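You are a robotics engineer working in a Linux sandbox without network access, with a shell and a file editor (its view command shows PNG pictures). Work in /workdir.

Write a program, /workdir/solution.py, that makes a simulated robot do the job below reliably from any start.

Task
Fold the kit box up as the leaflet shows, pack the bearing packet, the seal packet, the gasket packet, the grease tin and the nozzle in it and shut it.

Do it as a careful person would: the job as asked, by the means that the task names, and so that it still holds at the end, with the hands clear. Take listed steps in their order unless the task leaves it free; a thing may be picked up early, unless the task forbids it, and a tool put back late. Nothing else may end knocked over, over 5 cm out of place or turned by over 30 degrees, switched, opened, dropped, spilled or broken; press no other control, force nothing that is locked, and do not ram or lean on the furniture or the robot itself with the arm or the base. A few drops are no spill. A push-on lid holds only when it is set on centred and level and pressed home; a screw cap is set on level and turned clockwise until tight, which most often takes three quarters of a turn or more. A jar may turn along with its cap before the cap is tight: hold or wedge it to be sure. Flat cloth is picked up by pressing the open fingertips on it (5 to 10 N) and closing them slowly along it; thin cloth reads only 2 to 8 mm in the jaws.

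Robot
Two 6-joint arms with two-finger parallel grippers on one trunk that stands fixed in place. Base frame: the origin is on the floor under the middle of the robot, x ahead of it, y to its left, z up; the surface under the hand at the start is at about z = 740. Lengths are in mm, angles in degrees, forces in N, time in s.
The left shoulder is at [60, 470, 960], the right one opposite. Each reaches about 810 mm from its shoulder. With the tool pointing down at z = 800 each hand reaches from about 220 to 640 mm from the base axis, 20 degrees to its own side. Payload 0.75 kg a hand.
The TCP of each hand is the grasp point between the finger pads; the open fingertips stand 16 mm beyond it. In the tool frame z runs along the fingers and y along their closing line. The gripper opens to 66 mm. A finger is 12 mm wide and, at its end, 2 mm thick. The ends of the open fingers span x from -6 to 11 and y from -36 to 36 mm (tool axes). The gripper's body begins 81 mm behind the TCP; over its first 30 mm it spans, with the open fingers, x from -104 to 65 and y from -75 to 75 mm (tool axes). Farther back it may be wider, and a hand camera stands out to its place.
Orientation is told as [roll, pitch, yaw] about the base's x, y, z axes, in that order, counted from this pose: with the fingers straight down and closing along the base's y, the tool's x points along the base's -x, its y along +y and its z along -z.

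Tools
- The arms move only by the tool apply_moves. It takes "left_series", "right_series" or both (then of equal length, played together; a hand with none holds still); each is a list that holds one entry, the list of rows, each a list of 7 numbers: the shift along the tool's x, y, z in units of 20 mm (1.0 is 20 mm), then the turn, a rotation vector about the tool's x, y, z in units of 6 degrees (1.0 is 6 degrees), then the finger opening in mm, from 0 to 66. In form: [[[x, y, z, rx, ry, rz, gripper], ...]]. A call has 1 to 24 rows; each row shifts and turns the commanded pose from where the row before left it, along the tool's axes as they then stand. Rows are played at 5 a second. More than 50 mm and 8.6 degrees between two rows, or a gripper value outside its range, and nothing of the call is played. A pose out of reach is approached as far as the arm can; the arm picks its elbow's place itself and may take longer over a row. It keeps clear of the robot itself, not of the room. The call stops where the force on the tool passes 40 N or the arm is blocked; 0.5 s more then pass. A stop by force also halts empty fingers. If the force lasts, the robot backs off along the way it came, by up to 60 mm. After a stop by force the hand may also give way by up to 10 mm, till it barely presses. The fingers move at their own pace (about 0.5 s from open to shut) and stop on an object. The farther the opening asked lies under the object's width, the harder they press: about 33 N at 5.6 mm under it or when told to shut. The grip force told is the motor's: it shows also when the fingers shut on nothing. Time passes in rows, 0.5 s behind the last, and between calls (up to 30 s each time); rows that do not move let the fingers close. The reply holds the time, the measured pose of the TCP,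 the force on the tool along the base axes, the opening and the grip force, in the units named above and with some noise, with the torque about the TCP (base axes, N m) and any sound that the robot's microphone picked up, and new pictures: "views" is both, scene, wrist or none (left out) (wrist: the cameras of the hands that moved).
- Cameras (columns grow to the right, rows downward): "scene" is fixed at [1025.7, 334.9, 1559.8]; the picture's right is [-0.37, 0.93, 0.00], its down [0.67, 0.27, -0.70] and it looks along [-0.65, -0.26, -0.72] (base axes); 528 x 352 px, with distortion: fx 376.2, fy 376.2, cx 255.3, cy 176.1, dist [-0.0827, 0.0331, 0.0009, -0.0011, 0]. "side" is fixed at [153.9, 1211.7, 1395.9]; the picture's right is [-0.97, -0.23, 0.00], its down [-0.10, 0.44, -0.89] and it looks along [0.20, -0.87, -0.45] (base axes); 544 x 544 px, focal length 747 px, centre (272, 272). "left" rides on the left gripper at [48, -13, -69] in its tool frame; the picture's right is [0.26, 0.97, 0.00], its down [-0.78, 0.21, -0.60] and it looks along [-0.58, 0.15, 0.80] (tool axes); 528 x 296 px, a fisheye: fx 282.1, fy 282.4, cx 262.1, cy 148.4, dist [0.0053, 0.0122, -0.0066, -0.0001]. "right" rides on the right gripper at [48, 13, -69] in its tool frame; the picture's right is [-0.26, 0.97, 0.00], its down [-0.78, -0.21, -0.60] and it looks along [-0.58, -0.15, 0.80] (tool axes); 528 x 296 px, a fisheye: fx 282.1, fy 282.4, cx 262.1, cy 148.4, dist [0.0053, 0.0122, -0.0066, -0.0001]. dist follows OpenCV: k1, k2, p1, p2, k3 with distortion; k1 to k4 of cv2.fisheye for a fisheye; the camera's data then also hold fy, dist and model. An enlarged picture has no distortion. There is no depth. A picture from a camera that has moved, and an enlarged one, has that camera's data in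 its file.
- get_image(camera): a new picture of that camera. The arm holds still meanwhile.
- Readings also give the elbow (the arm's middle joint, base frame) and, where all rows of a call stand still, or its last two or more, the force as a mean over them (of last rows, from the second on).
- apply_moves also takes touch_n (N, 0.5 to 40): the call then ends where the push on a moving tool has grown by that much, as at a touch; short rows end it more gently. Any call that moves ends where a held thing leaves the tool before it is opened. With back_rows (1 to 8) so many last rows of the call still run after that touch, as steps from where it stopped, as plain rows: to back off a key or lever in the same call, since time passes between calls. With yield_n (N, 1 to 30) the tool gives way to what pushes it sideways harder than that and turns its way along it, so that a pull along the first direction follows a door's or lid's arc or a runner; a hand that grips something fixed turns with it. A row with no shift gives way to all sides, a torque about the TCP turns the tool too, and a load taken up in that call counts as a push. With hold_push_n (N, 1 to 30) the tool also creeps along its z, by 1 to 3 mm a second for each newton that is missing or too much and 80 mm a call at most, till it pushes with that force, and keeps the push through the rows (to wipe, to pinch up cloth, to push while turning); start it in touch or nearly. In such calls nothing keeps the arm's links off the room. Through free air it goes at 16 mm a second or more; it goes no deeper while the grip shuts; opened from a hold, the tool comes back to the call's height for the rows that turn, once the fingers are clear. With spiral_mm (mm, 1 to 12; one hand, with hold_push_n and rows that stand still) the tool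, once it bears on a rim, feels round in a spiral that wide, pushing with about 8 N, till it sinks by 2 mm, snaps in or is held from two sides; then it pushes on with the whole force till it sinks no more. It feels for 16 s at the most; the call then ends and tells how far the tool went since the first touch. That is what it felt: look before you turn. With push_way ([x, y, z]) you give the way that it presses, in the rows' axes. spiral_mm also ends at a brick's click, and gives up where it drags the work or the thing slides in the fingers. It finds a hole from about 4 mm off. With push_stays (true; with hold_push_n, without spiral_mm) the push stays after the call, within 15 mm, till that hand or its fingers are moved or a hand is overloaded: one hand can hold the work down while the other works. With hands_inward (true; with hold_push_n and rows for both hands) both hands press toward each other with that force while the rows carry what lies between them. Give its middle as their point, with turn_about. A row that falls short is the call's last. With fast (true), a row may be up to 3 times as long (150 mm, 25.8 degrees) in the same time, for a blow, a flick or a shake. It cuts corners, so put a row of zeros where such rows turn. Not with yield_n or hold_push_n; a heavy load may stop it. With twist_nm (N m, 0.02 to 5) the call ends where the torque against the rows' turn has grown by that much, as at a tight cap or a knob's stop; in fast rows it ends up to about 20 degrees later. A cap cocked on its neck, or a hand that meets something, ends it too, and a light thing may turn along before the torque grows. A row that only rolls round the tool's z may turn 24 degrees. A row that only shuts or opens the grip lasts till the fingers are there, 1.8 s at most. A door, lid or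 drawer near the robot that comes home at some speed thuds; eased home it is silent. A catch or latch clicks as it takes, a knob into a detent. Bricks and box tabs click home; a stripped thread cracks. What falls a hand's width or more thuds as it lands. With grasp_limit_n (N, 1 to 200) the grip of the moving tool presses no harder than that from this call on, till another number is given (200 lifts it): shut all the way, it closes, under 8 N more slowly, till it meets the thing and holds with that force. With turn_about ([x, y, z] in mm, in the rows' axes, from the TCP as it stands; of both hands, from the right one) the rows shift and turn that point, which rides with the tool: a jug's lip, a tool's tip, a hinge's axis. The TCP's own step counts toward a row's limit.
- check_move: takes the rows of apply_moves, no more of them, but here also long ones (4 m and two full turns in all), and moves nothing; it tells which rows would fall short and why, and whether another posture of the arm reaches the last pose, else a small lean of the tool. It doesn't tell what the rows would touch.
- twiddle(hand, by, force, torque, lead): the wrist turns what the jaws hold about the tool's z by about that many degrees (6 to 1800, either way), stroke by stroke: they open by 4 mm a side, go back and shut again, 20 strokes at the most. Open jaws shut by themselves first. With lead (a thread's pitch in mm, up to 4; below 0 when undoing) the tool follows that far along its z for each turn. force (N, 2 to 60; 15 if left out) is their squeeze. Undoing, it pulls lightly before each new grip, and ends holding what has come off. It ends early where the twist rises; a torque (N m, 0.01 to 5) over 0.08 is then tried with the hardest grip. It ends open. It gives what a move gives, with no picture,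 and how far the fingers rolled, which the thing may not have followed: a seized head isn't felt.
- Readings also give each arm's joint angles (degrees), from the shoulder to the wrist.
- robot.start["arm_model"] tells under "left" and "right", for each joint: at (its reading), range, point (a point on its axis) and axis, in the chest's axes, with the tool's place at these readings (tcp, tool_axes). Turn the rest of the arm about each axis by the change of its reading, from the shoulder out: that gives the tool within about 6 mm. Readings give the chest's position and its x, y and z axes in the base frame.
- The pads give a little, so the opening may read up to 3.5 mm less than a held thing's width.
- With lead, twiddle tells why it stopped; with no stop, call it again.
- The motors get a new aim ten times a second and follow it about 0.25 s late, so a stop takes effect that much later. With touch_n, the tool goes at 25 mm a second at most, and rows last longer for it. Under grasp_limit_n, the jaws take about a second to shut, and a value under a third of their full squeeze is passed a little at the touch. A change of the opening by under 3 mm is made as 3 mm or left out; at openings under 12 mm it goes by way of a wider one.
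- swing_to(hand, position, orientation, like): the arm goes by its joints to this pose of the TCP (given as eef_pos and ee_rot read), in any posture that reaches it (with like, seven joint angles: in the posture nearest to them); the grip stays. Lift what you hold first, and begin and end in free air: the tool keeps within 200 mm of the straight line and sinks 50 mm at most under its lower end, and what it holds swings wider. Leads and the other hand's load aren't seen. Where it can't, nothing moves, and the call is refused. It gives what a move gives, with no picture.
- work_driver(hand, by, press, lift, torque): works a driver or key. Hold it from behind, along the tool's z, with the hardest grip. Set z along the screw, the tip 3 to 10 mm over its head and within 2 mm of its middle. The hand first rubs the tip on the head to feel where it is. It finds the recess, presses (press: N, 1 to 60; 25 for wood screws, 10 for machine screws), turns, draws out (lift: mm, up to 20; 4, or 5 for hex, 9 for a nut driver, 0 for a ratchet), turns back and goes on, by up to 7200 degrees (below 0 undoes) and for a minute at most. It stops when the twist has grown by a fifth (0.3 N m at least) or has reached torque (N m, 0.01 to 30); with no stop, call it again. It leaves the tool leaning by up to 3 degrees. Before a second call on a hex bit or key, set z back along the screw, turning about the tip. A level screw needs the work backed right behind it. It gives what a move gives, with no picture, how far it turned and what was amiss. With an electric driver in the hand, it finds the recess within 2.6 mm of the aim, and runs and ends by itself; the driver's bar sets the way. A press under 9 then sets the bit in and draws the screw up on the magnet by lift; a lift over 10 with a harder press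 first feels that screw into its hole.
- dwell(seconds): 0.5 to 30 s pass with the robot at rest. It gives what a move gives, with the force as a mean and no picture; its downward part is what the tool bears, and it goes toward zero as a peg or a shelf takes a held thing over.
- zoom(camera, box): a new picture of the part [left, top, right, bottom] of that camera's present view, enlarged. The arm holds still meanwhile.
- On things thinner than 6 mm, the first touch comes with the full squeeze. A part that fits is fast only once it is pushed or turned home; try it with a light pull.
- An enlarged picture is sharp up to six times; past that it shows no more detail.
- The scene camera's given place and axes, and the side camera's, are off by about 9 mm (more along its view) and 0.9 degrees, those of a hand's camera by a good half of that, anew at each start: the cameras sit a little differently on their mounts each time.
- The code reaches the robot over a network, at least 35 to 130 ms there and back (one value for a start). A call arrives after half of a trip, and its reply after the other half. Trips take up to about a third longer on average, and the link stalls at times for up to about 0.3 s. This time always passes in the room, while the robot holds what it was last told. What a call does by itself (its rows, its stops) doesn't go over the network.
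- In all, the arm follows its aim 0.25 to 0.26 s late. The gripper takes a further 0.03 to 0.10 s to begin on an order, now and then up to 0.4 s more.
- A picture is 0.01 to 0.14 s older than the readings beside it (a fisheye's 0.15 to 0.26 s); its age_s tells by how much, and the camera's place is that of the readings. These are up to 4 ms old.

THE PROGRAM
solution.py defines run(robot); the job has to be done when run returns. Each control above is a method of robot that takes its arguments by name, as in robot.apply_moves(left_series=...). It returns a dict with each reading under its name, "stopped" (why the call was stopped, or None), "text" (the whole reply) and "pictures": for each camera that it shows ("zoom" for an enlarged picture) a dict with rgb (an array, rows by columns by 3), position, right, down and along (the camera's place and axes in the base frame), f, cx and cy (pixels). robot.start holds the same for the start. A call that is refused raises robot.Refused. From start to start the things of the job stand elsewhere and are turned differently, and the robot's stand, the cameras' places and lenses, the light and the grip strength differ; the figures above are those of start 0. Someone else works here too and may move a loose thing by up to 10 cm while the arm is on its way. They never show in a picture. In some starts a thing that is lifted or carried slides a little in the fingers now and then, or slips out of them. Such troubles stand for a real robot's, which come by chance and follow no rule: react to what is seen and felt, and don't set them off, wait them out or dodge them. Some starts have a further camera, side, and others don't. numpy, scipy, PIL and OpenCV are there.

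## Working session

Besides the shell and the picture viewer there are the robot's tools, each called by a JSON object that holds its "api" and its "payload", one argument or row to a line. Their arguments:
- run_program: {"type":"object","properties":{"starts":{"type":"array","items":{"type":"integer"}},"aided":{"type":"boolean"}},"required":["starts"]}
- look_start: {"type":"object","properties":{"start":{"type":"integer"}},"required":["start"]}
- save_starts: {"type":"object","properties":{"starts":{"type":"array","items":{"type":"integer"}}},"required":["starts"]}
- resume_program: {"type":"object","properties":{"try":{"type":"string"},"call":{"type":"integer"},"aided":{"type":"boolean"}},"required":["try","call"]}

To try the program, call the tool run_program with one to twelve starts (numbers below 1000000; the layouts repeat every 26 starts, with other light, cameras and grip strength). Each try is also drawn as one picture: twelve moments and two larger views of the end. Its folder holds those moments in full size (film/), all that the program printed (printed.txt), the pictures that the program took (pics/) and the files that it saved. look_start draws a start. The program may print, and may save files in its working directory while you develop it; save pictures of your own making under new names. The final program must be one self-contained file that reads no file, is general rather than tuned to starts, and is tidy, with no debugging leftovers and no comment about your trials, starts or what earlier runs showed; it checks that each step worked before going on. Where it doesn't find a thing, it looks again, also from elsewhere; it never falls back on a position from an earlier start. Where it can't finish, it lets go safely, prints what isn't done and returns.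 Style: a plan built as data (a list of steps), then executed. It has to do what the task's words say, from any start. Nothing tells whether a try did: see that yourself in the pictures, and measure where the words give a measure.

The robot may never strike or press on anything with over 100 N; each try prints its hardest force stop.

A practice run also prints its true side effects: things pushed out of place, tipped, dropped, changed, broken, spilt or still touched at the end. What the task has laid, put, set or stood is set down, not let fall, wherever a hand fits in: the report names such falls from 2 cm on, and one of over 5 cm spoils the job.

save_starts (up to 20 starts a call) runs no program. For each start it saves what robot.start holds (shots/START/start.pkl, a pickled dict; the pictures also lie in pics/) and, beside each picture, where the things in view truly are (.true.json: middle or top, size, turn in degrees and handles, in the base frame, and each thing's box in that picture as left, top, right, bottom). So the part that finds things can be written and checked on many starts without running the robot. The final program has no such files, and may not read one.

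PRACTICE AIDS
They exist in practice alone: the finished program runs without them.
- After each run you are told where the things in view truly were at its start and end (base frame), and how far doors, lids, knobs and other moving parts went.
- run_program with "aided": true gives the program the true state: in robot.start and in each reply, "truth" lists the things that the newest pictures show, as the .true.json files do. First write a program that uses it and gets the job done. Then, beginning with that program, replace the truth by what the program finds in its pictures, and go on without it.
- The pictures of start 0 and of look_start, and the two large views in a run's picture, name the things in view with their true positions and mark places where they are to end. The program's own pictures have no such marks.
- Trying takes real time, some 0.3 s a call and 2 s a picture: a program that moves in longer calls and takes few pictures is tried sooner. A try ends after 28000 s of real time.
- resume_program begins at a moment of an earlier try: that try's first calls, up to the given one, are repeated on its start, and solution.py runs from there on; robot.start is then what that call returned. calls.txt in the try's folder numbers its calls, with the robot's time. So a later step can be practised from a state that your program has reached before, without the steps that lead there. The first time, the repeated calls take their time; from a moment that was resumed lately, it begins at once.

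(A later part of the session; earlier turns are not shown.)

```bash
cd /workdir; cat runs/058_start1/log.txt | cut -c1-230 | sed -n '/== 12/,$p'
```

```text
== 12 @515 927s fold the front wall up
544 look l [395  -5   2] e [-0.5 -0.  -0.5] 0.86  FW=41/42 IW=55/52 FFE=68/77!
== 13 @545 996s fold the wall top and the inner wall down till the tabs click
554  ~ (84, 6, 72, 66) [396  -5   2] FBE=88 FFE=88 FS=74 FW=80 IW=78 NBE=87 WT=6 | l [46 88 67] e[ 1 -1  1] w65.5 g0.1 r [  -2 -112    3] e[ 0 -2  0] w0.0 g18.1
556  ~ (86, 12, 100, 66) [396  -5   2] FBE=88 FFE=101 FS=80 FW=88 IW=88 NBE=87 WT=8 | l [46 77 54] e[ 1 -8  8] w66.1 g1.2 r [  -2 -112    3] e[ 0 -2  0] w0.0 g18.4
558  ~ (88, 25, 105, 36) [396  -5   2] FBE=88 FFE=90 FS=83 FW=89 IW=113 NBE=87 WT=10 | l [45 68 38] e[ 0 -4  2] w35.8 g0.8 r [  -2 -112    3] e[ 0 -2  0] w0.0 g18.0
560  ~ (90, 55, 100, 24) [396  -5   2] FBE=88 FFE=90 FS=84 FW=90 IW=118 NBE=87 WT=16 | l [46 68 34] e[ 1 -5 10] w26.9 g13.2 r [  -2 -112    3] e[ 0 -2  0] w0.0 g18.6
565  ~ squeezed [397  -5   2] FBE=88 FFE=90 FS=88 FW=91 IW=123 NBE=87 WT=55 | l [45 77 30] e[ 1 -2 12] w8.1 g32.6 r [  -3 -112    3] e[ 0 -2  0] w0.0 g17.8
571 look r [397  -5   1] e [ 0.2  0.5 -0.9] 0.9 
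580  ~ pressed [397  -3   1] FBE=88 FFE=90 FS=88 FW=90 IW=108 NBE=86 NFE=90 NS=88 WT=70 | l [47 77 19] e[4 1 1] w10.1 g2.2 r [-69  74  55] e[0 0 4] w0.0 g17.4
582  ~ grip 0 [397  -3   1] FBE=88 FFE=90 FS=89 FW=90 IW=107 NBE=86 NFE=90 NS=89 WT=74 | l [47 76 19] e[4 1 1] w8.1 g33.0 r [-69  73  55] e[ 0 -1  4] w0.0 g18.0
   !! 583 heard: click, click
584  ~ grip 14 [397  -3   1] FBE=88 FFE=90 FS=89 FW=91 IW=90 NBE=86 NFE=90 NS=89 WT=90 | l [47 76 19] e[4 1 1] w14.3 g0.0 r [-69  72  53] e[ 0 -2  2] w0.0 g17.6
593 look l [397  -2   0] e [-0.5  1.  -1. ] 0.88  FW=90/89 WT=86/89 IW=107/90! FS=89/89 FFE=84/90 NS=87/89 NFE=85/90
== 14 @594 1123s crease the lid flap
   lift 0 11 20 caught 59.4 end 47.6 9.4
613 look r [396  -2   0] e [ 0.1  0.1 -0.3] 0.9  FL=36/36 NFE=85/90
   fold 31 156 end 12.6 11.7
629 look r [398   0   0] e [-0.7  0.7 -0.8] 0.91  FL=87/88 NFE=85/90
== 15 @630 1189s crease the near wing
   lift 0 11 17 caught 48.4 end 34.4 0.1
647 look r [400  -5   0] e [ 0.   0.9 -0.5] 0.92  NFE=85/90 Nw=0/0
   lift 0 18 17 caught 59.4 end 47.3 6.5
665 look r [402  -5   0] e [-0.5  0.5 -0.7] 0.92  NFE=85/90 Nw=36/36
   fold 31 156 end 12.3 11.9
682 look r [401  -6   0] e [-0.2  0.3 -0.6] 0.92  NFE=85/90 Nw=89/88
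== 16 @683 1284s crease the far wing
   !! 690 stopped in row 14 (right hand): the force on the tool passed its limit at 45 N (the readings are from after the stop); t
   lift 0 11 34 caught 60.8 end 48.2 0.0
699 look r [400  -6  -2] e [ 0.2  1.  -0.8] 0.93  Fw=30/29 NFE=85/90
   fold 29 150 end 11.8 1.4
714 look r [397  -8  -4] e [-0.7  0.7 -0.3] 0.92  Fw=66/64 NFE=85/90
733 look r [396   0  -1] e [-0.1  0.8 -0.5] 0.93  NFE=85/90
   fold 40 165 end 10.9 13.3
   !! 740 stopped in row 5 (right hand): the held thing left the tool; the commanded pose is now the measured one
748 look r [391   1  -6] e [0.1 0.7 0. ] 0.92  Fw=79/78 NFE=85/90
767 look r [398   2  -3] e [-0.1  0.2 -0.2] 0.9  NFE=84/90
   fold 40 165 end 12.0 15.1
782 look r [394   4  -6] e [-0.6  1.1 -0.1] 0.94  Fw=89/88 NFE=84/90
== 17 @783 1468s fold the back wall up
796 look r [395   1  -3] e [-1.  1. -0.] 0.93  NFE=84/90
   pinch 2.2 14.2
808  ~ lifted [396  11  -3] FFE=90 FS=89 FW=89 IW=90 FL=90 NFE=90 Nw=91 WT=89 | l [42 32  4] e[-2  2  1] w0.0 g8.4 r [ -81 -135  140] e[ 2 -6 -1] w2.5 g11.8
816 look r [396  12  -3] e [-0.1  0.9 -0.1] 0.91  WT=82/89! IW=94/90 BW=16/nan LID=1/nan FFE=84/90 NFE=84/90
821  ~ broken [396  11  -3] FFE=90 FS=89 FW=89 IW=90 LID=28 FL=88 NFE=90 Nw=88 WT=89 | l [42 32  4] e[-2  2  1] w0.0 g8.6 r [-26 -23 162] e[-1  2  1] w0.0 g16.8
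830 look r [395  12  -2] e [ -5.7  -3.3 -21.5] 0.75  WT=82/89! BW=36/34 LID=13/8 NFE=84/90
== 18 @831 1599s pack the bearing packet
834 see bear [662 357  21] 0.92 [ 3 -5]
836 see bear [663 357  21] 0.93 [ 4 -5]
   took bearing packet 46.0 45.9 8.9 tilt 13
   carry 9 top 38 tilt 13
   set bearing packet [1.5 0.  6.7] 45.9 8.9
854 see bear [578 402  21] 0.92 [ 3 -3]
856 see bear [579 403  21] 0.93 [ 4 -2]
   took bearing packet 46.0 45.9 9.8 tilt 0
   carry 32 top 59 tilt 0
   set bearing packet [-2.2 -1.2  2. ] 45.9 9.2
882 look l [398  21  18] e [-0.8 -0.2 -0.7] 0.85  WT=81/89! IW=94/90 LID=13/8 FFE=85/90 Fw=-2/nan NFE=84/90
882 see bear [346  30  87] 0.76 [-3 -4]
== 19 @883 1663s pack the seal packet
885 see seal [343 418  81] 0.96 [5 0]
887 see seal [343 418  84] 0.97 [5 0]
   took seal packet 40.0 39.2 8.4 tilt 0
   carry 28 top 60 tilt 0
   set seal packet [ 3.3 -0.8  3.9] 39.2 8.3
914 look l [398  21  18] e [-1.3  0.7 -0.7] 0.85  WT=81/89! IW=94/90 LID=13/8 FFE=86/90 NFE=84/90
914 see seal [401  40  18] 0.91 [ 0 -2]
== 20 @915 1708s pack the gasket packet
917 see gask [539 312 126] 0.95 [ 3 -3]
919 see gask [540 313 126] 0.96 [ 4 -2]
   took gasket packet 52.0 51.0 7.3 tilt 1
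   carry 21 top 60 tilt 1
   set gasket packet [ 0.5 -1.1  2.9] 51.0 7.3
945 look l [398  21  18] e [-1.3  0.7 -0.7] 0.85  WT=80/89! IW=94/90 LID=13/8 FFE=85/90 NFE=84/90 Nw=93/88
945 see gask [441  53  18] 0.73 [0 1]
== 21 @946 1750s pack the grease tin
949 see grea [ 658 -294    0] 0.89 [-7 -5]
951 see grea [ 658 -293    0] 0.92 [-7 -4]
TROUBLE 956 pack the grease tin - a finger has come down on the grease tin ['set_aside:1823']
965 look l [397  20  18] e [-1.5 -0.1 -0.7] 0.84  WT=81/89! IW=94/90 LID=14/8! FFE=85/90 Fw=-2/88! NFE=84/90 Nw=93/88
970 look l [397  21  18] e [-1.8  1.1 -0.6] 0.84  WT=80/89! IW=94/90 LID=14/8! NFE=84/90 Nw=95/88!
970 see grea [335  49   0] 0.48 [-330  338]
== 22 @971 1783s pack the nozzle
974 see nozz [ 550 -361    0] 0.92 [-5 -3]
976 see nozz [ 550 -361    0] 0.92 [-5 -3]
   took nozzle 34.0 32.8 7.8 tilt 0
   carry 37 top 123 tilt 2
   !! 988 stopped in row 24 (right hand): the held thing left the tool; the commanded pose is now the measured one
TROUBLE 988 pack the nozzle - the nozzle has slipped from the fingers []
999 look l [397  20  18] e [-1.5 -0.4 -0.7] 0.85  WT=80/89! IW=94/90 LID=14/8! FFE=86/90 Fw=-2/88! NFE=83/90! Nw=96/88!
1004 look l [397  21  18] e [-2.   1.  -0.7] 0.85  WT=80/89! IW=94/90 LID=15/8! NFE=84/90! Nw=96/88!
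1004 see nozz [456 -11   0] 0.81 [-1  0]
== 23 @1005 1832s shut the lid
1012  ~ half [399  21  18] FFE=90 Fw=88 FW=90 IW=90 LID=54 FL=88 NFE=90 Nw=88 WT=89 | l [21 76 51] e[ 2 -1  0] w0.0 g25.5 r [-25  18 122] e[ 1 -2  0] w0.0 g19.8
1016  ~ tucked [399  21  18] FFE=90 Fw=88 FW=89 IW=90 LID=68 FL=107 NFE=90 Nw=88 WT=89 | l [20 66 70] e[ 1  2 -3] w0.0 g25.7 r [-24  34  97] e[ 2 -1  2] w0.0 g19.5
1018  ~ entered [400  20  18] FFE=90 FW=89 IW=90 LID=77 FL=112 NFE=90 NS=89 Nw=88 WT=89 | l [19 68 69] e[ 1  2 -4] w0.0 g26.5 r [-24  40  80] e[ 3 -2  3] w0.0 g19.8
1022  ~ home [400  20  18] FFE=90 FW=89 IW=90 LID=92 FL=88 NFE=90 NS=89 Nw=88 WT=89 | l [ 18 120  91] e[-1  1  0] w0.0 g25.5 r [-27  45  46] e[ 0 -2 -5] w0.0 g20.0
1029 look l [398  19  17] e [-1.1  0.  -0.8] 0.82  WT=80/89! IW=95/90 BW=49/nan LID=56/53 FFE=85/90 Fw=76/88! NFE=85/90 Nw=96/88!
TROUBLE 1029 shut the lid - the lid isn't shut []
1036 look l [398  19  17] e [-0.7  0.2 -1. ] 0.76  WT=80/89! IW=95/90 FFE=85/90 Fw=76/88! NFE=85/90 Nw=95/88!
1044  ~ half [420  36  21] FFE=90 FS=89 FW=91 IW=89 LID=61 FL=88 NFE=90 Nw=88 WT=91 | l [20 74 51] e[20  6  0] w0.0 g0.0 r [-24 -25 149] e[ 25 -38  27] w0.0 g20.3
1048  ~ tucked [415  56  11] FFE=91 FS=90 FW=91 IW=96 LID=58 FL=88 NFE=91 Nw=86 WT=84 | l [20 72 51] e[ 31  39 -22] w0.0 g26.8 r [-21 -18 134] e[ 32 -16  40] w0.0 g19.5
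1050  ~ entered [383  16   2] FFE=90 Fw=89 FW=89 IW=96 LID=82 FL=93 NFE=90 Nw=89 WT=84 | l [15 74 62] e[ -3   4 -11] w0.0 g26.8 r [-19  40  83] e[0 5 7] w0.0 g19.6
1054  ~ home [370  81   7] BW=87 FFE=90 FW=89 IW=96 LID=95 FL=88 NFE=90 Nw=88 WT=84 | l [19 60 85] e[-1  7 -6] w0.0 g26.3 r [ -9 -22  62] e[ 2  4 12] w0.0 g19.7
1061 look l [372  77   1] e [-0.8  0.5  0.1] 0.86  BW=86/87 LID=92/90 FL=96/89! FFE=85/90 Fw=79/88! NFE=85/90 Nw=95/88!
== 24 @1062 2002s take the hands clear
END @1064 2005s cpu 130
```

```bash
cd /workdir; cat runs/058_start2/log.txt | cut -c1-230 | sed -n '/== 13/,$p' | sed -E 's/ (NFE|FFE|WT|IW)=[0-9]+\/[0-9]+!?//g'
```

```text
== 13 @625 1113s fold the wall top and the inner wall down till the tabs click
634  ~ (84, 6, 72, 66) [392 -10   0] FBE=88 FFE=92 FS=74 FW=86 IW=73 NBE=86 WT=4 | l [45 84 67] e[ 0 -6  1] w65.2 g0.1 r [   2 -109    3] e[2 1 0] w0.0 g14.1
636  ~ (86, 12, 100, 66) [392 -10   0] FBE=88 FFE=103 FS=77 FW=93 IW=80 NBE=86 WT=6 | l [45 74 58] e[  0 -12  11] w65.5 g0.1 r [   2 -109    3] e[2 1 0] w0.0 g14.4
638  ~ (88, 25, 105, 36) [392 -10   0] FBE=88 FFE=102 FS=81 FW=92 IW=92 NBE=86 WT=7 | l [45 62 49] e[  0 -11  13] w37.8 g6.1 r [   2 -109    3] e[2 1 0] w0.0 g14.6
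640  ~ (90, 55, 100, 24) [393 -10   0] FBE=88 FFE=100 FS=82 FW=92 IW=99 NBE=86 WT=4 | l [46 64 49] e[ 1 -9 25] w31.3 g22.6 r [   2 -109    2] e[ 2  0 -1] w0.0 g14.3
645  ~ squeezed [396 -11  -1] FBE=88 FFE=96 FS=84 FW=91 IW=111 NBE=86 WT=3 | l [45 71 48] e[  5 -10  30] w17.6 g24.7 r [   1 -110    3] e[ 3 -1  0] w0.0 g14.0
TROUBLE 645 fold the wall top and the inner wall down till the tabs click - the inner wall hasn't come down over the ears []
656 look l [397 -12  -1] e [0.5 0.7 0.2] 0.92  FW=50/52 FS=79/79 NS=84/85
674 look l [397   0   0] e [ 0.8  0.5 -0.4] 0.8 
685  ~ (84, 6, 72, 66) [397   1   0] FBE=88 FFE=87 FS=76 FW=80 IW=81 NBE=86 WT=3 | l [47 80 68] e[ 0 -8  2] w65.5 g0.1 r [   0 -110    3] e[0 0 0] w0.0 g14.2
687  ~ (86, 12, 100, 66) [397   1   0] FBE=88 FFE=88 FS=82 FW=80 IW=103 NBE=86 WT=5 | l [48 77 51] e[ 1 -9  4] w65.9 g0.7 r [   0 -110    3] e[0 0 0] w0.0 g13.6
689  ~ (88, 25, 105, 36) [397   1   0] FBE=88 FFE=89 FS=85 FW=87 IW=118 NBE=86 WT=8 | l [46 67 36] e[ 0 -5 -1] w36.0 g0.2 r [   0 -110    3] e[0 0 0] w0.0 g14.1
691  ~ (90, 55, 100, 24) [397   1   0] FBE=88 FFE=90 FS=85 FW=90 IW=124 NBE=86 WT=16 | l [48 67 30] e[ 1 -5  6] w26.3 g11.6 r [   0 -110    3] e[0 0 0] w0.0 g14.5
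696  ~ squeezed [399   0  -1] FBE=88 FFE=90 FS=88 FW=91 IW=122 NBE=86 WT=57 | l [46 77 25] e[ 3 -3  7] w7.9 g30.8 r [   1 -111    3] e[ 1 -1  0] w0.0 g14.0
702 look r [400   0  -1] e [ 0.7  0.6 -0.2] 0.91 
   !! 711 heard: click, click
712  ~ pressed [403  -4  -1] FBE=88 FFE=90 FS=89 FW=90 IW=100 NBE=86 NFE=90 NS=89 WT=81 | l [47 77 20] e[ 5 -4  2] w9.0 g6.7 r [-68  76  52] e[ 2 -4  1] w0.0 g21.0
714  ~ grip 0 [403  -4  -1] FBE=88 FFE=90 FS=89 FW=90 IW=99 NBE=86 NFE=90 NS=89 WT=81 | l [47 77 20] e[ 5 -4  2] w8.3 g31.0 r [-68  76  52] e[ 2 -4  1] w0.0 g20.1
716  ~ grip 14 [403  -4  -1] FBE=88 FFE=90 FS=89 FW=91 IW=93 NBE=86 NFE=90 NS=89 WT=87 | l [47 77 20] e[ 5 -4  2] w14.4 g0.1 r [-68  76  51] e[ 2 -4  0] w0.0 g20.2
725 look l [403  -2  -1] e [ 0.5  1.4 -0.7] 0.91  FW=91/89 FS=90/89 NS=87/89
== 14 @726 1340s crease the lid flap
   lift 0 11 19 caught 60.8 end 47.5 7.7
   !! 736 stopped in row 4 (right hand): the held thing left the tool; the commanded pose is now the measured one
744 look r [402  -1  -1] e [ 0.8 -0.7 -0.8] 0.92  FL=36/36
   fold 31 156 end 12.6 11.7
761 look r [405   4  -1] e [ 2.1  0.1 -0.9] 0.94  FL=87/87
== 15 @762 1407s crease the near wing
   lift 0 11 17 caught 59.4 end 47.2 8.0
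777 look r [416  13   1] e [ 1.4 -0.3 -0.2] 0.96  Nw=32/33
797 look r [398   0   0] e [ 2.   0.1 -0.5] 0.94 
   fold 30 152 end 12.6 9.2
814 look r [400   1   1] e [ 2.2  0.9 -0.3] 0.95  Nw=86/86
   fold 40 165 end 7.9 0.1
831 look r [403   1   1] e [ 2.2  1.2 -0.5] 0.93  Nw=99/98
== 16 @832 1537s crease the far wing
   !! 842 stopped in row 14 (right hand): the force on the tool passed its limit at 48 N (the readings are from after the stop); t
   lift 0 11 35 caught 61.2 end 44.6 0.1
851 look r [401   2   0] e [ 2.5  1.4 -0.5] 0.94  Fw=31/29
   fold 30 151 end 10.4 0.1
868 look r [389   0  -1] e [ 1.5  1.2 -0.5] 0.93  Fw=62/60
   fold 40 165 end 11.9 15.5
882 look r [385  -1  -3] e [ 2.5  0.8 -0.6] 0.95  Fw=85/84
   fold 40 165 end 11.5 12.4
896 look r [383  -3  -4] e [ 2.3  0.5 -0.8] 0.95  Fw=93/92
== 17 @897 1665s fold the back wall up
912 look r [400   3  -1] e [ 2.3  0.3 -0.8] 0.96 
   pinch 2.2 16.6
924  ~ lifted [401  14  -2] FFE=90 FS=89 FW=89 IW=92 LID=-44 FL=86 NFE=90 Nw=89 WT=87 | l [46 32  3] e[2 3 0] w0.0 g0.0 r [ -83 -138  137] e[-4 -8 -4] w2.2 g15.1
932 look r [403  15  -2] e [ 1.6  0.8 -0.7] 0.88  BW=29/nan LID=-15/nan Nw=98/90!
937  ~ broken [402  14  -2] FFE=90 FS=89 FW=89 IW=92 LID=28 FL=86 NFE=90 Nw=90 WT=87 | l [45 32  3] e[2 3 0] w0.0 g0.0 r [-29 -22 163] e[-5  3  2] w0.0 g14.2
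946 look r [403  13  -1] e [ 2.8  2.3 -3.9] 0.86  BW=37/38 LID=4/1 FL=90/86 Nw=97/90!
== 18 @947 1789s pack the bearing packet
950 see bear [449 333  12] 0.91 [3 0]
952 see bear [449 332  12] 0.93 [ 3 -1]
   took bearing packet 46.0 46.1 8.7 tilt 0
   carry 23 top 60 tilt 0
   set bearing packet [-0.4  4.4 -0.3] 46.1 8.4
977 look l [400  12   2] e [-0.6 -1.4 -0.4] 0.87  FL=90/86 Nw=123/90!
977 see bear [357  38   6] 0.62 [-3 -3]
== 19 @978 1831s pack the seal packet
980 see seal [536 346  84] 0.96 [ 3 -2]
982 see seal [537 346  84] 0.98 [ 4 -2]
   took seal packet 40.0 39.2 7.1 tilt 0
   carry 25 top 60 tilt 0
   set seal packet [-0.  -3.   6.6] 39.2 7.6
1008 look l [397  11   2] e [-0.3 -0.8 -1. ] 0.84  FL=90/86 Nw=123/90!
1008 see seal [417  31  84] 0.73 [15  1] tilt 45
== 20 @1009 1876s pack the gasket packet
1011 see gask [325 308 114] 0.93 [4 0]
1013 see gask [324 309 114] 0.94 [3 1]
   took gasket packet 52.0 51.1 7.2 tilt 0
   carry 23 top 60 tilt 0
   set gasket packet [ 1.5 -2.5  2.2] 51.1 7.0
1040 look l [397  12   2] e [-0.7 -0.3 -1.1] 0.83  FL=90/86 Nw=124/90!
1040 see gask [450  25   0] 0.83 [-1 -3]
== 21 @1041 1918s pack the grease tin
1044 see grea [ 567 -359    0] 0.91 [-3 -2]
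1046 see grea [ 568 -358    0] 0.91 [-2 -1]
   took grease tin 43.0 41.0 5.9 tilt 1
   carry 33 top 68 tilt 1
   set grease tin [-0.5 -1.5 -0.3] 41.0 6.1
1070 look r [398  13   2] e [ 0.4  0.6 -1.2] 0.9  Nw=124/90!
1070 see grea [368 -32   0] 0.7 [ 2 -2]
== 22 @1071 1956s pack the nozzle
1074 see nozz [ 339 -419    0] 0.88 [-3 -1]
1076 see nozz [ 340 -419    0] 0.89 [-2 -1]
   took nozzle 34.0 32.8 7.3 tilt 0
   carry 44 top 68 tilt 0
   set nozzle [0.5 0.6 2.1] 32.8 7.9
1102 look r [399  13   2] e [ 1.1  0.8 -1.2] 0.89  Nw=124/90!
1102 see nozz [433 -27   0] 0.7 [ 2 -1]
== 23 @1103 1998s shut the lid
1111  ~ half [398  11   2] FFE=91 Fw=92 FW=91 IW=92 LID=53 FL=86 NFE=91 Nw=90 WT=87 | l [22 75 51] e[ 0 -3  0] w0.0 g0.0 r [-22  18 124] e[ 1 -3  2] w0.0 g0.1
1115  ~ tucked [398  11   2] FFE=90 Fw=92 FW=89 IW=92 LID=68 FL=104 NFE=90 Nw=90 WT=87 | l [24 69 72] e[ 2  4 -1] w0.7 g0.1 r [-22  36  97] e[2 0 3] w0.0 g0.2
1117  ~ entered [398  11   2] FFE=90 Fw=92 FW=89 IW=92 LID=77 FL=108 NFE=90 Nw=90 WT=87 | l [24 69 71] e[ 2  4 -2] w0.7 g0.1 r [-21  42  80] e[3 0 4] w0.0 g0.3
1121  ~ home [398  12   2] FFE=90 FW=89 IW=92 LID=89 FL=91 NFE=90 NS=89 Nw=90 WT=87 | l [ 20 119  89] e[-1  2 -2] w1.1 g0.0 r [-22  45  52] e[1 0 1] w0.0 g0.0
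1128 look l [398  12   2] e [ 0.3  0.4 -0.5] 0.77  BW=50/52 LID=53/52 Nw=83/90!
TROUBLE 1128 shut the lid - the lid isn't shut []
1135 look l [397  11   2] e [-0.2 -1.2  0. ] 0.74  Nw=83/90!
1145  ~ half [402  66   1] FFE=90 FS=89 FW=89 IW=92 LID=60 FL=87 NFE=90 Nw=90 WT=87 | l [15 21 47] e[ 3 -1 -4] w0.0 g0.1 r [-26 -38 133] e[ 6 -1 11] w0.0 g0.3
1149  ~ tucked [402  99   0] BW=70 FBE=100 FS=89 Fw=91 IW=92 LID=59 FL=95 Nw=90 WT=87 | l [ 15 -18  69] e[ 3  5 -4] w0.0 g0.1 r [-25 -51 108] e[ 6  4 14] w0.0 g0.1
1151  ~ entered [406 105   0] BW=70 FBE=100 FS=89 Fw=90 IW=92 LID=59 FL=100 Nw=90 WT=87 | l [ 16 -19  66] e[ 7 10 -7] w0.0 g0.0 r [-26 -50 108] e[10  5 31] w0.0 g0.0
1155  ~ home [410 113  -1] FFE=90 Fw=94 FW=89 IW=92 LID=59 FL=77 NBE=105 Nw=93 WT=87 | l [ 5 26 87] e[ 2 10 -4] w0.0 g0.1 r [-26 -43  99] e[13 16 48] w1.8 g7.0
1164 look l [374 102 -27] e [ 1.3  0.3 -0.1] 0.78 WIDE BW=38/24! LID=30/36! FL=103/72! Nw=4/79!
TROUBLE 1164 shut the lid - the lid isn't shut []
1171 look l [373 101 -26] e [ 0.4 -1.   0.5] 0.78  LID=31/36 FL=104/72! Nw=70/79!
1179  ~ half [375 106 -27] FFE=90 FS=92 FW=90 IW=92 LID=60 FL=72 NFE=90 Nw=70 WT=87 | l [21 86 51] e[ 1 14  0] w0.0 g0.0 r [-23  27 185] e[ 2 13 63] w0.0 g2.7
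1183  ~ tucked [375 107 -27] FFE=90 FS=92 Fw=90 FW=90 IW=104 LID=58 FL=72 Nw=51 WT=76 | l [19 58 74] e[-2  0  1] w0.0 g0.1 r [-23  46 164] e[ 1 18 69] w0.0 g0.1
1185  ~ entered [376 108 -27] FFE=90 FS=92 Fw=90 FW=90 IW=104 LID=57 FL=68 Nw=48 WT=76 | l [18 58 74] e[-2  2  1] w0.0 g0.0 r [-23  54 161] e[ 1 22 84] w0.0 g0.0
TROUBLE 1186 shut the lid - the right hand can't reach [370. 144. 805.] ['move:331']
1193 look l [375 104 -27] e [ 0.7  0.5 -0.4] 0.74  BW=48/49 LID=52/51 FL=78/70! Fw=96/90 Nw=31/37!
1201  ~ half [377 107 -27] FFE=90 FS=90 FW=90 IW=104 LID=61 FL=70 NFE=91 Nw=37 WT=75 | l [22 88 51] e[ 3 15  0] w0.0 g0.0 r [-27  27 174] e[-1 11 52] w0.0 g1.7
1205  ~ tucked [375 103 -27] FFE=90 Fw=92 FW=90 IW=104 LID=72 FL=82 NFE=90 Nw=16 WT=75 | l [18 76 69] e[-1 11 -4] w0.0 g0.1 r [-27  37 101] e[-2  1  7] w0.0 g0.6
TROUBLE 1205 shut the lid - the right hand can't reach [370. 143. 831.] ['push_lid:1554', 'move:331']
END @1211 2341s cpu 178
```

```bash
cd /workdir; cat dev/track.py; ls runs/058_start1 runs/058_start1/film; cat tmp/mont.py
```

```text
# ---------------------------------------------------------------- following the box while it is folded

def blank_map():
    """For each half millimetre of the flat blank the number of the panel that lies there, else -1."""
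    image = np.full((1100, 600), -1, "i2")
    for k, (_, _, _, outline) in enumerate(PANELS.values()):
        cv2.fillPoly(image, [np.round((np.array(outline) + (150, 340)) * 16).astype("i4")], k, shift=3)
    return image


BLANK_MAP = blank_map()


def panel_at(points):
    column, row = np.clip(np.round((points[..., :2] + (150, 340)) * 2), 0, (599, 1099)).astype(int).T
    return BLANK_MAP[row, column]


def panel_edges():
    """Points round all panels of the flat blank: the panel's number, the point, the way along, the way out, and if it's a cut edge."""
    rows = []
    for k, (name, (parent, _, _, outline)) in enumerate(PANELS.items()):
        corners = [vec(x, y, CARD / 2) for x, y in outline]
        turning = np.sign(cv2.contourArea(np.array(outline, "f4"), True))
        joined = [j for j, (other, entry) in enumerate(PANELS.items()) if other == parent or entry[0] == name]
        for a, b in zip(corners, corners[1:] + corners[:1]):
            count, along = int(np.linalg.norm(b - a) / 4), unit(b - a) * turning
            for share in (np.arange(count) + 0.5) / max(count, 1):
                point, out = a + (b - a) * share, np.cross(along, EZ)
                rows.append((k, point, along, out, panel_at(point + out) not in joined))
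    return [np.array(column) for column in zip(*rows)]


EDGE_PANEL, EDGE_POINT, EDGE_ALONG, EDGE_OUT, EDGE_CUT = panel_edges()


def stacked(box):
    frames = box.frames().values()
    return np.array([frame.p for frame in frames]), np.array([frame.R for frame in frames])


def carried_by(frames, panels, points, as_ways=False):
    return np.einsum("nij,nj->ni", frames[1][panels], points) + (0 if as_ways else frames[0][panels])


def first_card(frames, eye, points):
    """How far beyond each point the ray from the eye first meets card; negative where the point is hidden."""
    span = np.linalg.norm(points - eye, axis=1)
    nearest = np.full(len(points), 1e4)
    for k, (origin, axes) in enumerate(zip(*frames)):
        start, rays = (eye - origin) @ axes, (points - eye) @ axes
        share = (CARD / 2 - start[2]) / (rays[:, 2] + 1e-9)
        met = (panel_at(start + share[:, None] * rays) == k) & (share > 0)
        nearest = np.where(met, np.minimum(nearest, (share - 1) * span), nearest)
    return nearest


class Sight(View):
    """A hand camera's picture, prepared for finding the card's edges."""

    def __init__(self, picture, pose, fingers):
        super().__init__(picture, pose)
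        red, green, blue = np.moveaxis(cv2.GaussianBlur(self.rgb.astype("f4"), (0, 0), 0.7), -1, 0)
        tint, maps = (2 * red - green - blue) / (2 * red + green + blue + 40), colour_maps(self.rgb)
        self.hidden = np.maximum(fingers, cv2.dilate(cv2.morphologyEx(maps["black"], cv2.MORPH_OPEN, disc(5)), disc(3)))
        bench, card = (np.median(np.r_[tint[(maps[name] > 0) & (self.hidden == 0)], usual]) for name, usual in (("bench", -0.2), ("card", 0.2)))
        self.card = np.clip((tint - bench) / (card - bench), 0, 1).astype("f4")
        light = np.log(red + green + 40)
        rough = np.hypot(cv2.Sobel(light, -1, 1, 0), cv2.Sobel(light, -1, 0, 1))
        self.rough = (cv2.GaussianBlur(np.minimum(rough, 1), (0, 0), 1.3) - cv2.GaussianBlur(np.minimum(rough, 1), (0, 0), 5))

    def edges(self, frames, pose, chosen=slice(None)):
        """The edges in sight: their panels, their points in the blank, pixels, outward normals, and which have the bench behind."""
        panels, flat = EDGE_PANEL[chosen], EDGE_POINT[chosen]
        points = carried_by(frames, panels, flat)
        along, out = (carried_by(frames, panels, ways[chosen], True) for ways in (EDGE_ALONG, EDGE_OUT))
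        back = pose.p - points
        back /= np.linalg.norm(back, axis=1, keepdims=True)
        facing, rim = np.sum(back * frames[1][panels, :, 2], 1), np.sum(back * out, 1)
        aside = np.cross(along, back)
        aside *= np.sign(np.sum(aside * out, 1) + 1e-9)[:, None] / np.linalg.norm(aside, axis=1, keepdims=True)
        behind = first_card(frames, pose.p, points + 3.5 * aside)
        bare = behind > 5e3
        height = CARD / 2 * np.sign(facing) * np.where(rim < 0, 1, np.where(bare, -1, 0))
        flat = flat + height[:, None] * EZ
        points = carried_by(frames, panels, flat)
        pixels, normal = normals(self, points, points + along, pose)
        normal *= np.sign(np.sum(normal * (self.project(points + aside, pose) - pixels), 1))[:, None]
        seen = (bare | (EDGE_CUT[chosen] & (behind > 5))) & (first_card(frames, pose.p, points - 2 * aside) > -6)
        seen &= sample(self.hidden, pixels, 1) == 0
        return panels[seen], flat[seen], pixels[seen], normal[seen], bare[seen]

    def responses(self, pixels, normal, bare, offsets, blur=1.5):
        """How much the picture looks like such an edge, from 0 to 1, at these offsets along the normals."""
        grid = pixels[:, None] + offsets[:, None] * normal[:, None]
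        step = sample(self.card, grid - blur * normal[:, None]) - sample(self.card, grid + blur * normal[:, None])
        return np.where(bare[:, None], 1.15 * step, sample(self.rough, grid) / 0.25) * (sample(self.hidden, grid, 1) == 0)

    def agreement(self, frames, pose, chosen, slack):
        """For each edge point in sight, how well the picture bears it out within 'slack' pixels."""
        _, _, pixels, normal, bare = self.edges(frames, pose, chosen)
        if len(pixels) == 0:
            return np.zeros(0)
        return np.clip(self.responses(pixels, normal, bare, np.arange(-slack, slack + 1.0)).max(1), 0, 1) - np.where(bare, 0.4, 0.35)


def find_box(box, sights, reach, swing):
    """Where within 'reach' mm and 'swing' degrees the box's shadow shape best covers the card in the pictures."""
    step = 2.5
    xs, ys = np.meshgrid(*[np.arange(-370 - reach, 370 + reach + 1, step)] * 2, indexing="ij")
    middle, half = box.at(0, -70)[:2], int(370 / step)
    ground = np.dstack([xs + middle[0], ys + middle[1], xs * 0 + BENCH_Z])
    tops = [sample((2 * sight.card - 1) * (1 - sight.hidden), sight.project(ground), 0) for sight in sights]
    best = (-np.inf,)
    for yaw in np.arange(-swing, swing + 1, 3.0):
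        turned, score = Box(box.place + (0, 0, yaw), box.angles), 0
        for sight, top in zip(sights, tops):
            shape, eye = np.zeros((2 * half + 1,) * 2, "u1"), sight.pose.p
            for name, frame in turned.frames().items():
                corners = frame([(x, y, CARD / 2) for x, y in PANELS[name][3]])
                corners = eye + (corners - eye) * (eye[2] - BENCH_Z) / np.maximum(eye[2] - corners[:, 2:], 20)
                cv2.fillPoly(shape, [np.round(((corners[:, 1::-1] - middle[::-1]) / step + half) * 8).astype("i4")], 1, shift=3)
            inner = shape - 0.7 * cv2.erode(shape, np.ones((15, 15), "u1"))
            rim = cv2.dilate(shape, np.ones((15, 15), "u1")) - shape
            score = score + cv2.matchTemplate(top, (inner - rim).astype("f4"), cv2.TM_CCORR)
        i, j = np.unravel_index(np.argmax(score), score.shape)
        if score[i, j] > best[0]:
            best = (score[i, j], turned.place + (i * step - reach, j * step - reach, 0))
    return Box(best[1], box.angles)


def fit_box(box, sights, doubts, reaches):
    """Lay the box's edges on the pictures; the angles named in 'doubts' and the cameras may give. Gives the box and the cameras."""
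    names = list(doubts)
    prior = np.diag(np.r_[30, 30, 10, list(doubts.values()), np.tile(LOOK_SLOP, len(sights))] ** -2.0)

    def state(x):
        angles = {name: box.angles[name] + change for name, change in zip(names, x[3:])}
        return (Box(box.place + x[:3], {**box.angles, **angles}),
                [sight.pose.nudged(six) for sight, six in zip(sights, x[3 + len(names):].reshape(-1, 6))])

    x = np.zeros(len(prior))
    for reach in reaches:
        now, poses = state(x)
        frames, marks, weights = stacked(now), [], []
        for sight, pose in zip(sights, poses):
            panels, flat, pixels, normal, bare = sight.edges(frames, pose)
            offsets = np.arange(-reach - 1, reach + 1.1, 0.5)
            shift, height = peaks(sight.responses(pixels, normal, bare, offsets), offsets, reach)
            marks.append((panels, flat, pixels + shift[:, None] * normal, normal))
            weights.append((height > 0.4) * np.where(bare, 0.3, 0.12 * (reach < 6)))

        def error(y):
            moved, cameras = state(y)
            laid = stacked(moved)
            return np.concatenate([np.sum((sight.project(carried_by(laid, panels, flat), camera) - found) * normal, 1)
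                                   for sight, camera, (panels, flat, found, normal) in zip(sights, cameras, marks)])

        x, _, _ = refine(error, x, prior, np.concatenate(weights), max(reach / 4, 0.7), [0.05] * len(x))
    return state(x)


def carried_panels(name):
    return [name] + [each for child, entry in PANELS.items() if entry[0] == name for each in carried_panels(child)]


def agreement(box, sights, poses, names, slack=1):
    """How well the pictures bear out each edge point of these panels."""
    chosen, frames = np.isin(EDGE_PANEL, [list(PANELS).index(name) for name in names]), stacked(box)
    return np.concatenate([sight.agreement(frames, pose, chosen, slack) for sight, pose in zip(sights, poses)])


def scan_creases(box, sights, poses, names, gain=0.0):
    """Set one crease, or two that follow each other, to the angles that the pictures bear out best, if that gains enough."""
    if len(names) == 1:
        tries, slack = np.arange(-24 if "ear" in names[0] else -2, 125, 2.0)[:, None], 1
    else:
        tries, slack = np.array(np.meshgrid(*[box.angles[name] + np.arange(-32, 33, 4.0) for name in names])).reshape(2, -1).T, 2
    scores = [agreement(Box(box.place, {**box.angles, **dict(zip(names, angles))}), sights, poses, carried_panels(names[0]), slack).sum()
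              for angles in tries]
    if max(scores) > agreement(box, sights, poses, carried_panels(names[0]), slack).sum() + gain:
        box.angles.update(zip(names, tries[np.argmax(scores)]))


def track_box(box, sights, worked, reach, swing):
    """The box in new pictures, after the groups of creases in 'worked' were handled, and the share of its edges that is found."""
    box, handled = find_box(box, sights, reach, swing), sum(worked, ())
    box, poses = fit_box(box, sights, {}, (10, 6, 3))
    for names in worked:
        scan_creases(box, sights, poses, names)
    for name in FLAPS:
        found = agreement(box, sights, poses, [name])
        if len(found) > 15 and np.mean(found > 0) < 0.45 and name not in handled:
            scan_creases(box, sights, poses, (name,), 12)
    box, poses = fit_box(box, sights, {name: 5 for name in handled}, (6, 3))
    for names in worked:
        scan_creases(box, sights, poses, names, 2)
    box, poses = fit_box(box, sights, {name: 6 if name in handled else 1.5 if box.angles[name] > 4 else 0.3 for name in FLAPS}, (4, 3, 2))
    box.poses = poses  # dev
    return box, np.mean(agreement(box, sights, poses, PANELS) > 0)
runs/058_start1:
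calls.txt
ck10.pkl
ck11.pkl
ck12.pkl
ck13.pkl
ck14.pkl
ck15.pkl
ck16.pkl
ck17.pkl
ck18.pkl
ck19.pkl
ck2.pkl
ck20.pkl
ck21.pkl
ck22.pkl
ck23.pkl
ck24.pkl
ck3.pkl
ck4.pkl
ck5.pkl
ck6.pkl
ck7.pkl
ck8.pkl
ck9.pkl
film
film.png
log.txt
pics
printed.txt
shots.pkl
solution.py

runs/058_start1/film:
00_0s.png
01_110s.png
02_223s.png
03_559s.png
04_859s.png
05_1255s.png
06_1305s.png
07_1790s.png
08_1960s.png
09_2221s.png
10_2300s.png
11_2350s.png
import sys,cv2,numpy as np
out=sys.argv[1]; nc=int(sys.argv[2]); sc=float(sys.argv[3]); fs=sys.argv[4:]
ims=[]
for f in fs:
    im=cv2.imread(f)
    if sc<0: im=im[::-1,::-1].copy()
    im=cv2.resize(im,None,fx=abs(sc),fy=abs(sc),interpolation=cv2.INTER_AREA if abs(sc)<1 else cv2.INTER_CUBIC)
    cv2.putText(im,f.split('/')[-1][:-4],(3,12),0,0.45,(0,255,255),1)
    ims.append(im)
H=max(i.shape[0] for i in ims);W=max(i.shape[1] for i in ims)
nr=(len(ims)+nc-1)//nc
M=np.zeros((nr*H,nc*W,3),np.uint8)
for k,im in enumerate(ims):
    M[k//nc*H:k//nc*H+im.shape[0],k%nc*W:k%nc*W+im.shape[1]]=im
cv2.imwrite(out,M)
```

```bash
cd /workdir; ls -d runs/05[4-6]*; for r in runs/056*; do cut -c1-260 $r/log.txt | tail -40; done; cat tmp/lid.py | tail -60
```

```text
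runs/054_start0
runs/055_start0
runs/056_start0
628 out3 box[427, 2, 741] y-2 t0 BW=30 FW=89 IW=93 LBE=88 LS=90 RBE=87 RFE=90 RS=89 WT=86 | l [46 30  3] e[-1 -1  0] w0.0 g0.0 r [-76 -20  36] e[ 4 -3  0] w0.0 g12.7
631 x box[428, 1, 741] y-2 t0 BW=30 FW=89 IW=93 LBE=88 LS=90 RBE=87 RFE=90 RS=89 WT=86 | l [46 32 78] e[1 1 0] w1.0 g0.0
633 pic back wall l box[428, 1, 741] y-2 t0 FL=88 FW=89 IW=93 LID=8 RBE=87 RFE=90 RS=89 RW=86 WT=86
634 snap back wall box[428, 1, 741] y-2 t0 FL=88 FW=89 IW=93 LID=8 RBE=87 RFE=90 RS=89 RW=86 WT=86
643 lid(88, 10) box[428, 1, 742] y-2 t0 FL=88 FW=90 IW=93 LID=17 LS=90 LW=88 RFE=90 RW=86 WT=86 | l [24 77 51] e[4 0 0] w0.0 g8.5 r [-24 -73 172] e[ 1 -4 -2] w0.0 g13.0
645 lid(88, 45) box[428, 1, 742] y-2 t0 FL=88 FW=90 IW=93 LID=40 LS=90 LW=88 RFE=90 RW=86 WT=86 | l [24 77 51] e[4 0 0] w0.0 g9.2 r [-23  -3 143] e[ 2 -3  0] w0.0 g13.4
647 lid(88, 58) box[428, 1, 741] y-2 t0 FL=88 FW=90 IW=93 LID=53 LS=90 LW=88 RFE=90 RW=87 WT=86 | l [24 77 51] e[4 0 0] w0.0 g8.7 r [-23  16 123] e[ 2 -3  1] w0.0 g13.6
CHECKPOINT half call 648
651 low box[428, 4, 742] y-2 t0 FL=88 FW=89 IW=93 LID=67 LW=88 RFE=90 RS=89 RW=87 WT=86 | l [21 98 72] e[ 1  2 -1] w0.0 g8.7 r [-23  30  97] e[ 2 -1  3] w0.0 g13.5
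653 tucked box[427, 4, 741] y-3 t0 FL=109 FW=89 IW=93 LID=67 LW=88 RFE=90 RS=89 RW=87 WT=86 | l [23 65 74] e[3 3 1] w0.0 g8.7 r [-23  30  97] e[ 2 -1  3] w0.0 g13.3
655 entered box[424, -2, 742] y-7 t0 FL=97 FW=89 IW=93 LID=77 LW=88 RFE=90 RS=89 RW=87 WT=86 | l [21 72 74] e[3 3 1] w0.0 g8.6 r [-23  41  79] e[ 3 -3  2] w0.0 g13.0
657 clear box[424, -1, 742] y-7 t0 FL=97 FW=89 IW=93 LID=77 LW=88 RFE=90 RS=89 RW=87 WT=86 | l [ 16 123  89] e[-1  2 -2] w0.0 g8.7 r [-23  41  79] e[ 2 -2  2] w0.0 g13.2
659 home3 box[424, -1, 741] y-7 t0 FL=89 FW=89 IW=93 LID=92 LW=88 RFE=90 RS=89 RW=88 WT=86 | l [ 15 123  89] e[-2  2 -2] w0.0 g9.1 r [-25  40  47] e[ 0 -4 -4] w0.0 g13.1
661 home12 box[424, -1, 741] y-7 t0 FL=87 FW=89 IW=93 LID=93 LW=88 RFE=90 RS=90 RW=88 WT=86 | l [ 15 123  89] e[-2  2 -2] w0.0 g9.0 r [-25  38  45] e[ 0 -6 -5] w0.0 g12.5
663 free box[422, -3, 741] y-7 t0 FL=88 FW=89 IW=93 LID=92 LW=88 RFE=90 RS=90 RW=88 WT=86 | l [ 17 126  89] e[-2  2 -2] w0.0 g8.8 r [-24  39 124] e[ 0 -2 -2] w0.0 g12.6
664 snap  box[422, -3, 741] y-7 t0 FL=88 FW=89 IW=93 LID=92 LW=88 RFE=90 RS=90 RW=88 WT=86
    job.state('pinched')
    rig.move(arm, [pose(wall, 3) for wall in np.linspace(0, 66, 14)[1:]], push=[np.interp(i, (0, 1, 6), (1, 2.5, 0.7)) * EZ for i in range(13)], rest=1)
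    job.state('lifted')
    rig.move(arm, [pose(wall, 0) for wall in np.linspace(66, 33, 7)[1:]])
    rig.move(arm, arm.target(), 30, rest=1)
    rig.move(arm, arm.target().shifted(-55 * arm.target().R[:, 2]))
    job.state('released')
    box.angles.update({'back wall': 32, 'lid': 0})
    reach_behind(job)
    rig.move(arm, [behind_lid(box, *w) for w in np.linspace((32, 0), (90, 0), 11)[1:]], rest=1)
    job.state('up')
    rig.move(arm, [behind_lid(box, *w) for w in np.linspace((90, 0), (90, 28), 5)[1:]], push=box.way(0, 2), rest=1)
    job.state('broken')
    rig.move(arm, [behind_lid(box, *w) for w in np.r_[np.linspace((90, 28), (90, 8), 4)[1:], np.linspace((90, 8), (44, 6), 9)[1:]]])
    rig.move(arm, [arm.target().shifted(box.way(0, -25)), arm.target().shifted(box.way(0, -30, 60))])
    lift_off(rig, job.fore)


def behind_lid(box, wall, lid, off=0.0):
    """Steep shut fingers behind the lid's end, or on its top once it leans forward."""
    edge = box.frames({'back wall': wall, 'lid': lid})['lid'](vec(-25, -282.6, -2 - off))
    c, s = cos_sin(max(wall + lid, 90))
    return stand_pose(box, box.base().inverse()(edge) + 28 * vec(0, c, -s), 1, 25)


def reach_behind(job):
    rig, box = job.rig, job.box
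    pose = behind_lid(box, box.angles['back wall'], box.angles['lid'])
    rig.travel(job.aft, pose.shifted(box.way(0, -30, 90)), 0)
    rig.move(job.aft, [pose.shifted(box.way(0, -30, -5)), pose])


def shut_lid(job):
    rig, box, fore, aft = job.rig, job.box, job.fore, job.aft

    pose = lambda *a: behind_lid(box, *a)
    rest = box.angles['back wall'], box.angles['lid']
    guard = stand_pose(box, (20, 77, 51), -1, 52)
    hold_down(rig, {fore: guard}, 6)
    reach_behind(job)
    for a, b in ((rest, (88, 10)), ((88, 10), (88, 45)), ((88, 45), (88, 58))):
        rig.move(aft, [pose(*w) for w in np.linspace(a, b, 9)[1:]], rest=1)
        job.state(f'lid{b}')
    job.save('half')
    if box.angles['lid']<50: return
    rig.move(fore, [guard, guard.shifted(box.way(0, 22, 22))])
    rig.move(aft, [pose(88, lid) for lid in (62, 66, 70, 72.5)], rest=1)
    job.state('low')
    rig.move(fore, guard.shifted(box.way(0, -13, 22)), pace=5, rest=1)
    job.state('tucked')
    rig.move(aft, [pose(88, lid) for lid in (75, 78, 81)], rest=1)
    job.state('entered')
    rig.move(fore, guard.shifted(box.way(0, 40, 40)))
    job.state('clear')
    for p in (3, 12):
        rig.move(aft, pose(90, 90, -2), pace=4, push=-p * EZ, rest=2)
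        job.state(f'home{p}')
    lift_off(rig, aft)
    job.state('free')
    job.scene(y=0, z=40, half=170)
```

```bash
cd /workdir; ls runs/058_start1/pics | tail -30 | tr '\n' ' '; echo; ls runs/058_start2/pics | grep -E "^11[0-3]" | tr '\n' ' '; tail -c 2500 runs/058_start1/printed.txt; sed -n '1015,1030p' runs/058_start1/calls.txt | cut -c1-200
```

```text
885_scene.json 885_scene.png 891_right.json 891_right.png 894_right.json 894_right.png 898_left.json 898_left.png 900_left.json 900_left.png 918_left.json 918_left.png 920_left.json 920_left.png 944_left.json 944_left.png 947_left.json 947_left.png 950_left.json 950_left.png 952_left.json 952_left.png 976_left.json 976_left.png 979_left.json 979_left.png 982_left.json 982_left.png 984_left.json 984_left.png 
1104_left.json 1104_left.png 1107_left.json 1107_left.png 1111_right.json 1111_right.png 1113_right.json 1113_right.png 1135_right.json 1135_right.png 1138_right.json 1138_right.png pack the grease tin: a finger has come down on the grease tin
pack the nozzle: the nozzle has slipped from the fingers
shut the lid: the lid isn't shut
The box is folded, packed and shut.
1015 2220.8 s apply_moves
1016 2220.9 s get_image
1017 2222.5 s apply_moves
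1018 2222.6 s get_image
1019 2223.8 s apply_moves
1020 2226.2 s apply_moves
1021 2227.8 s apply_moves
1022 2227.8 s get_image
1023 2230.2 s apply_moves
1024 2234.4 s apply_moves
1025 2239.0 s apply_moves
1026 2239.1 s get_image
1027 2244.6 s apply_moves
1028 2246.2 s apply_moves
1029 2246.2 s get_image
1030 2262.7 s apply_moves
```

```bash
cd /workdir; ls runs/058_start1/pics | sed 's/_.*//' | sort -n | uniq | tail -32 | tr '\n' ' '; ls runs/058_start1/pics | grep -E "^10[0-9][0-9].*png" | tr '\n' ' '
```

```text
976 979 982 984 1008 1011 1015 1017 1028 1031 1033 1036 1040 1042 1063 1066 1068 1071 1079 1083 1085 1089 1093 1096 1100 1103 1111 1115 1117 1121 1125 1128 1008_left.png 1011_left.png 1015_right.png 1017_right.png 1028_left.png 1031_left.png 1033_left.png 1036_left.png 1040_right.png 1042_right.png 1063_left.png 1066_left.png 1068_left.png 1071_left.png 1079_scene.png 1083_scene.png 1085_scene.png 1089_scene.png 1093_left.png 1096_left.png 
```

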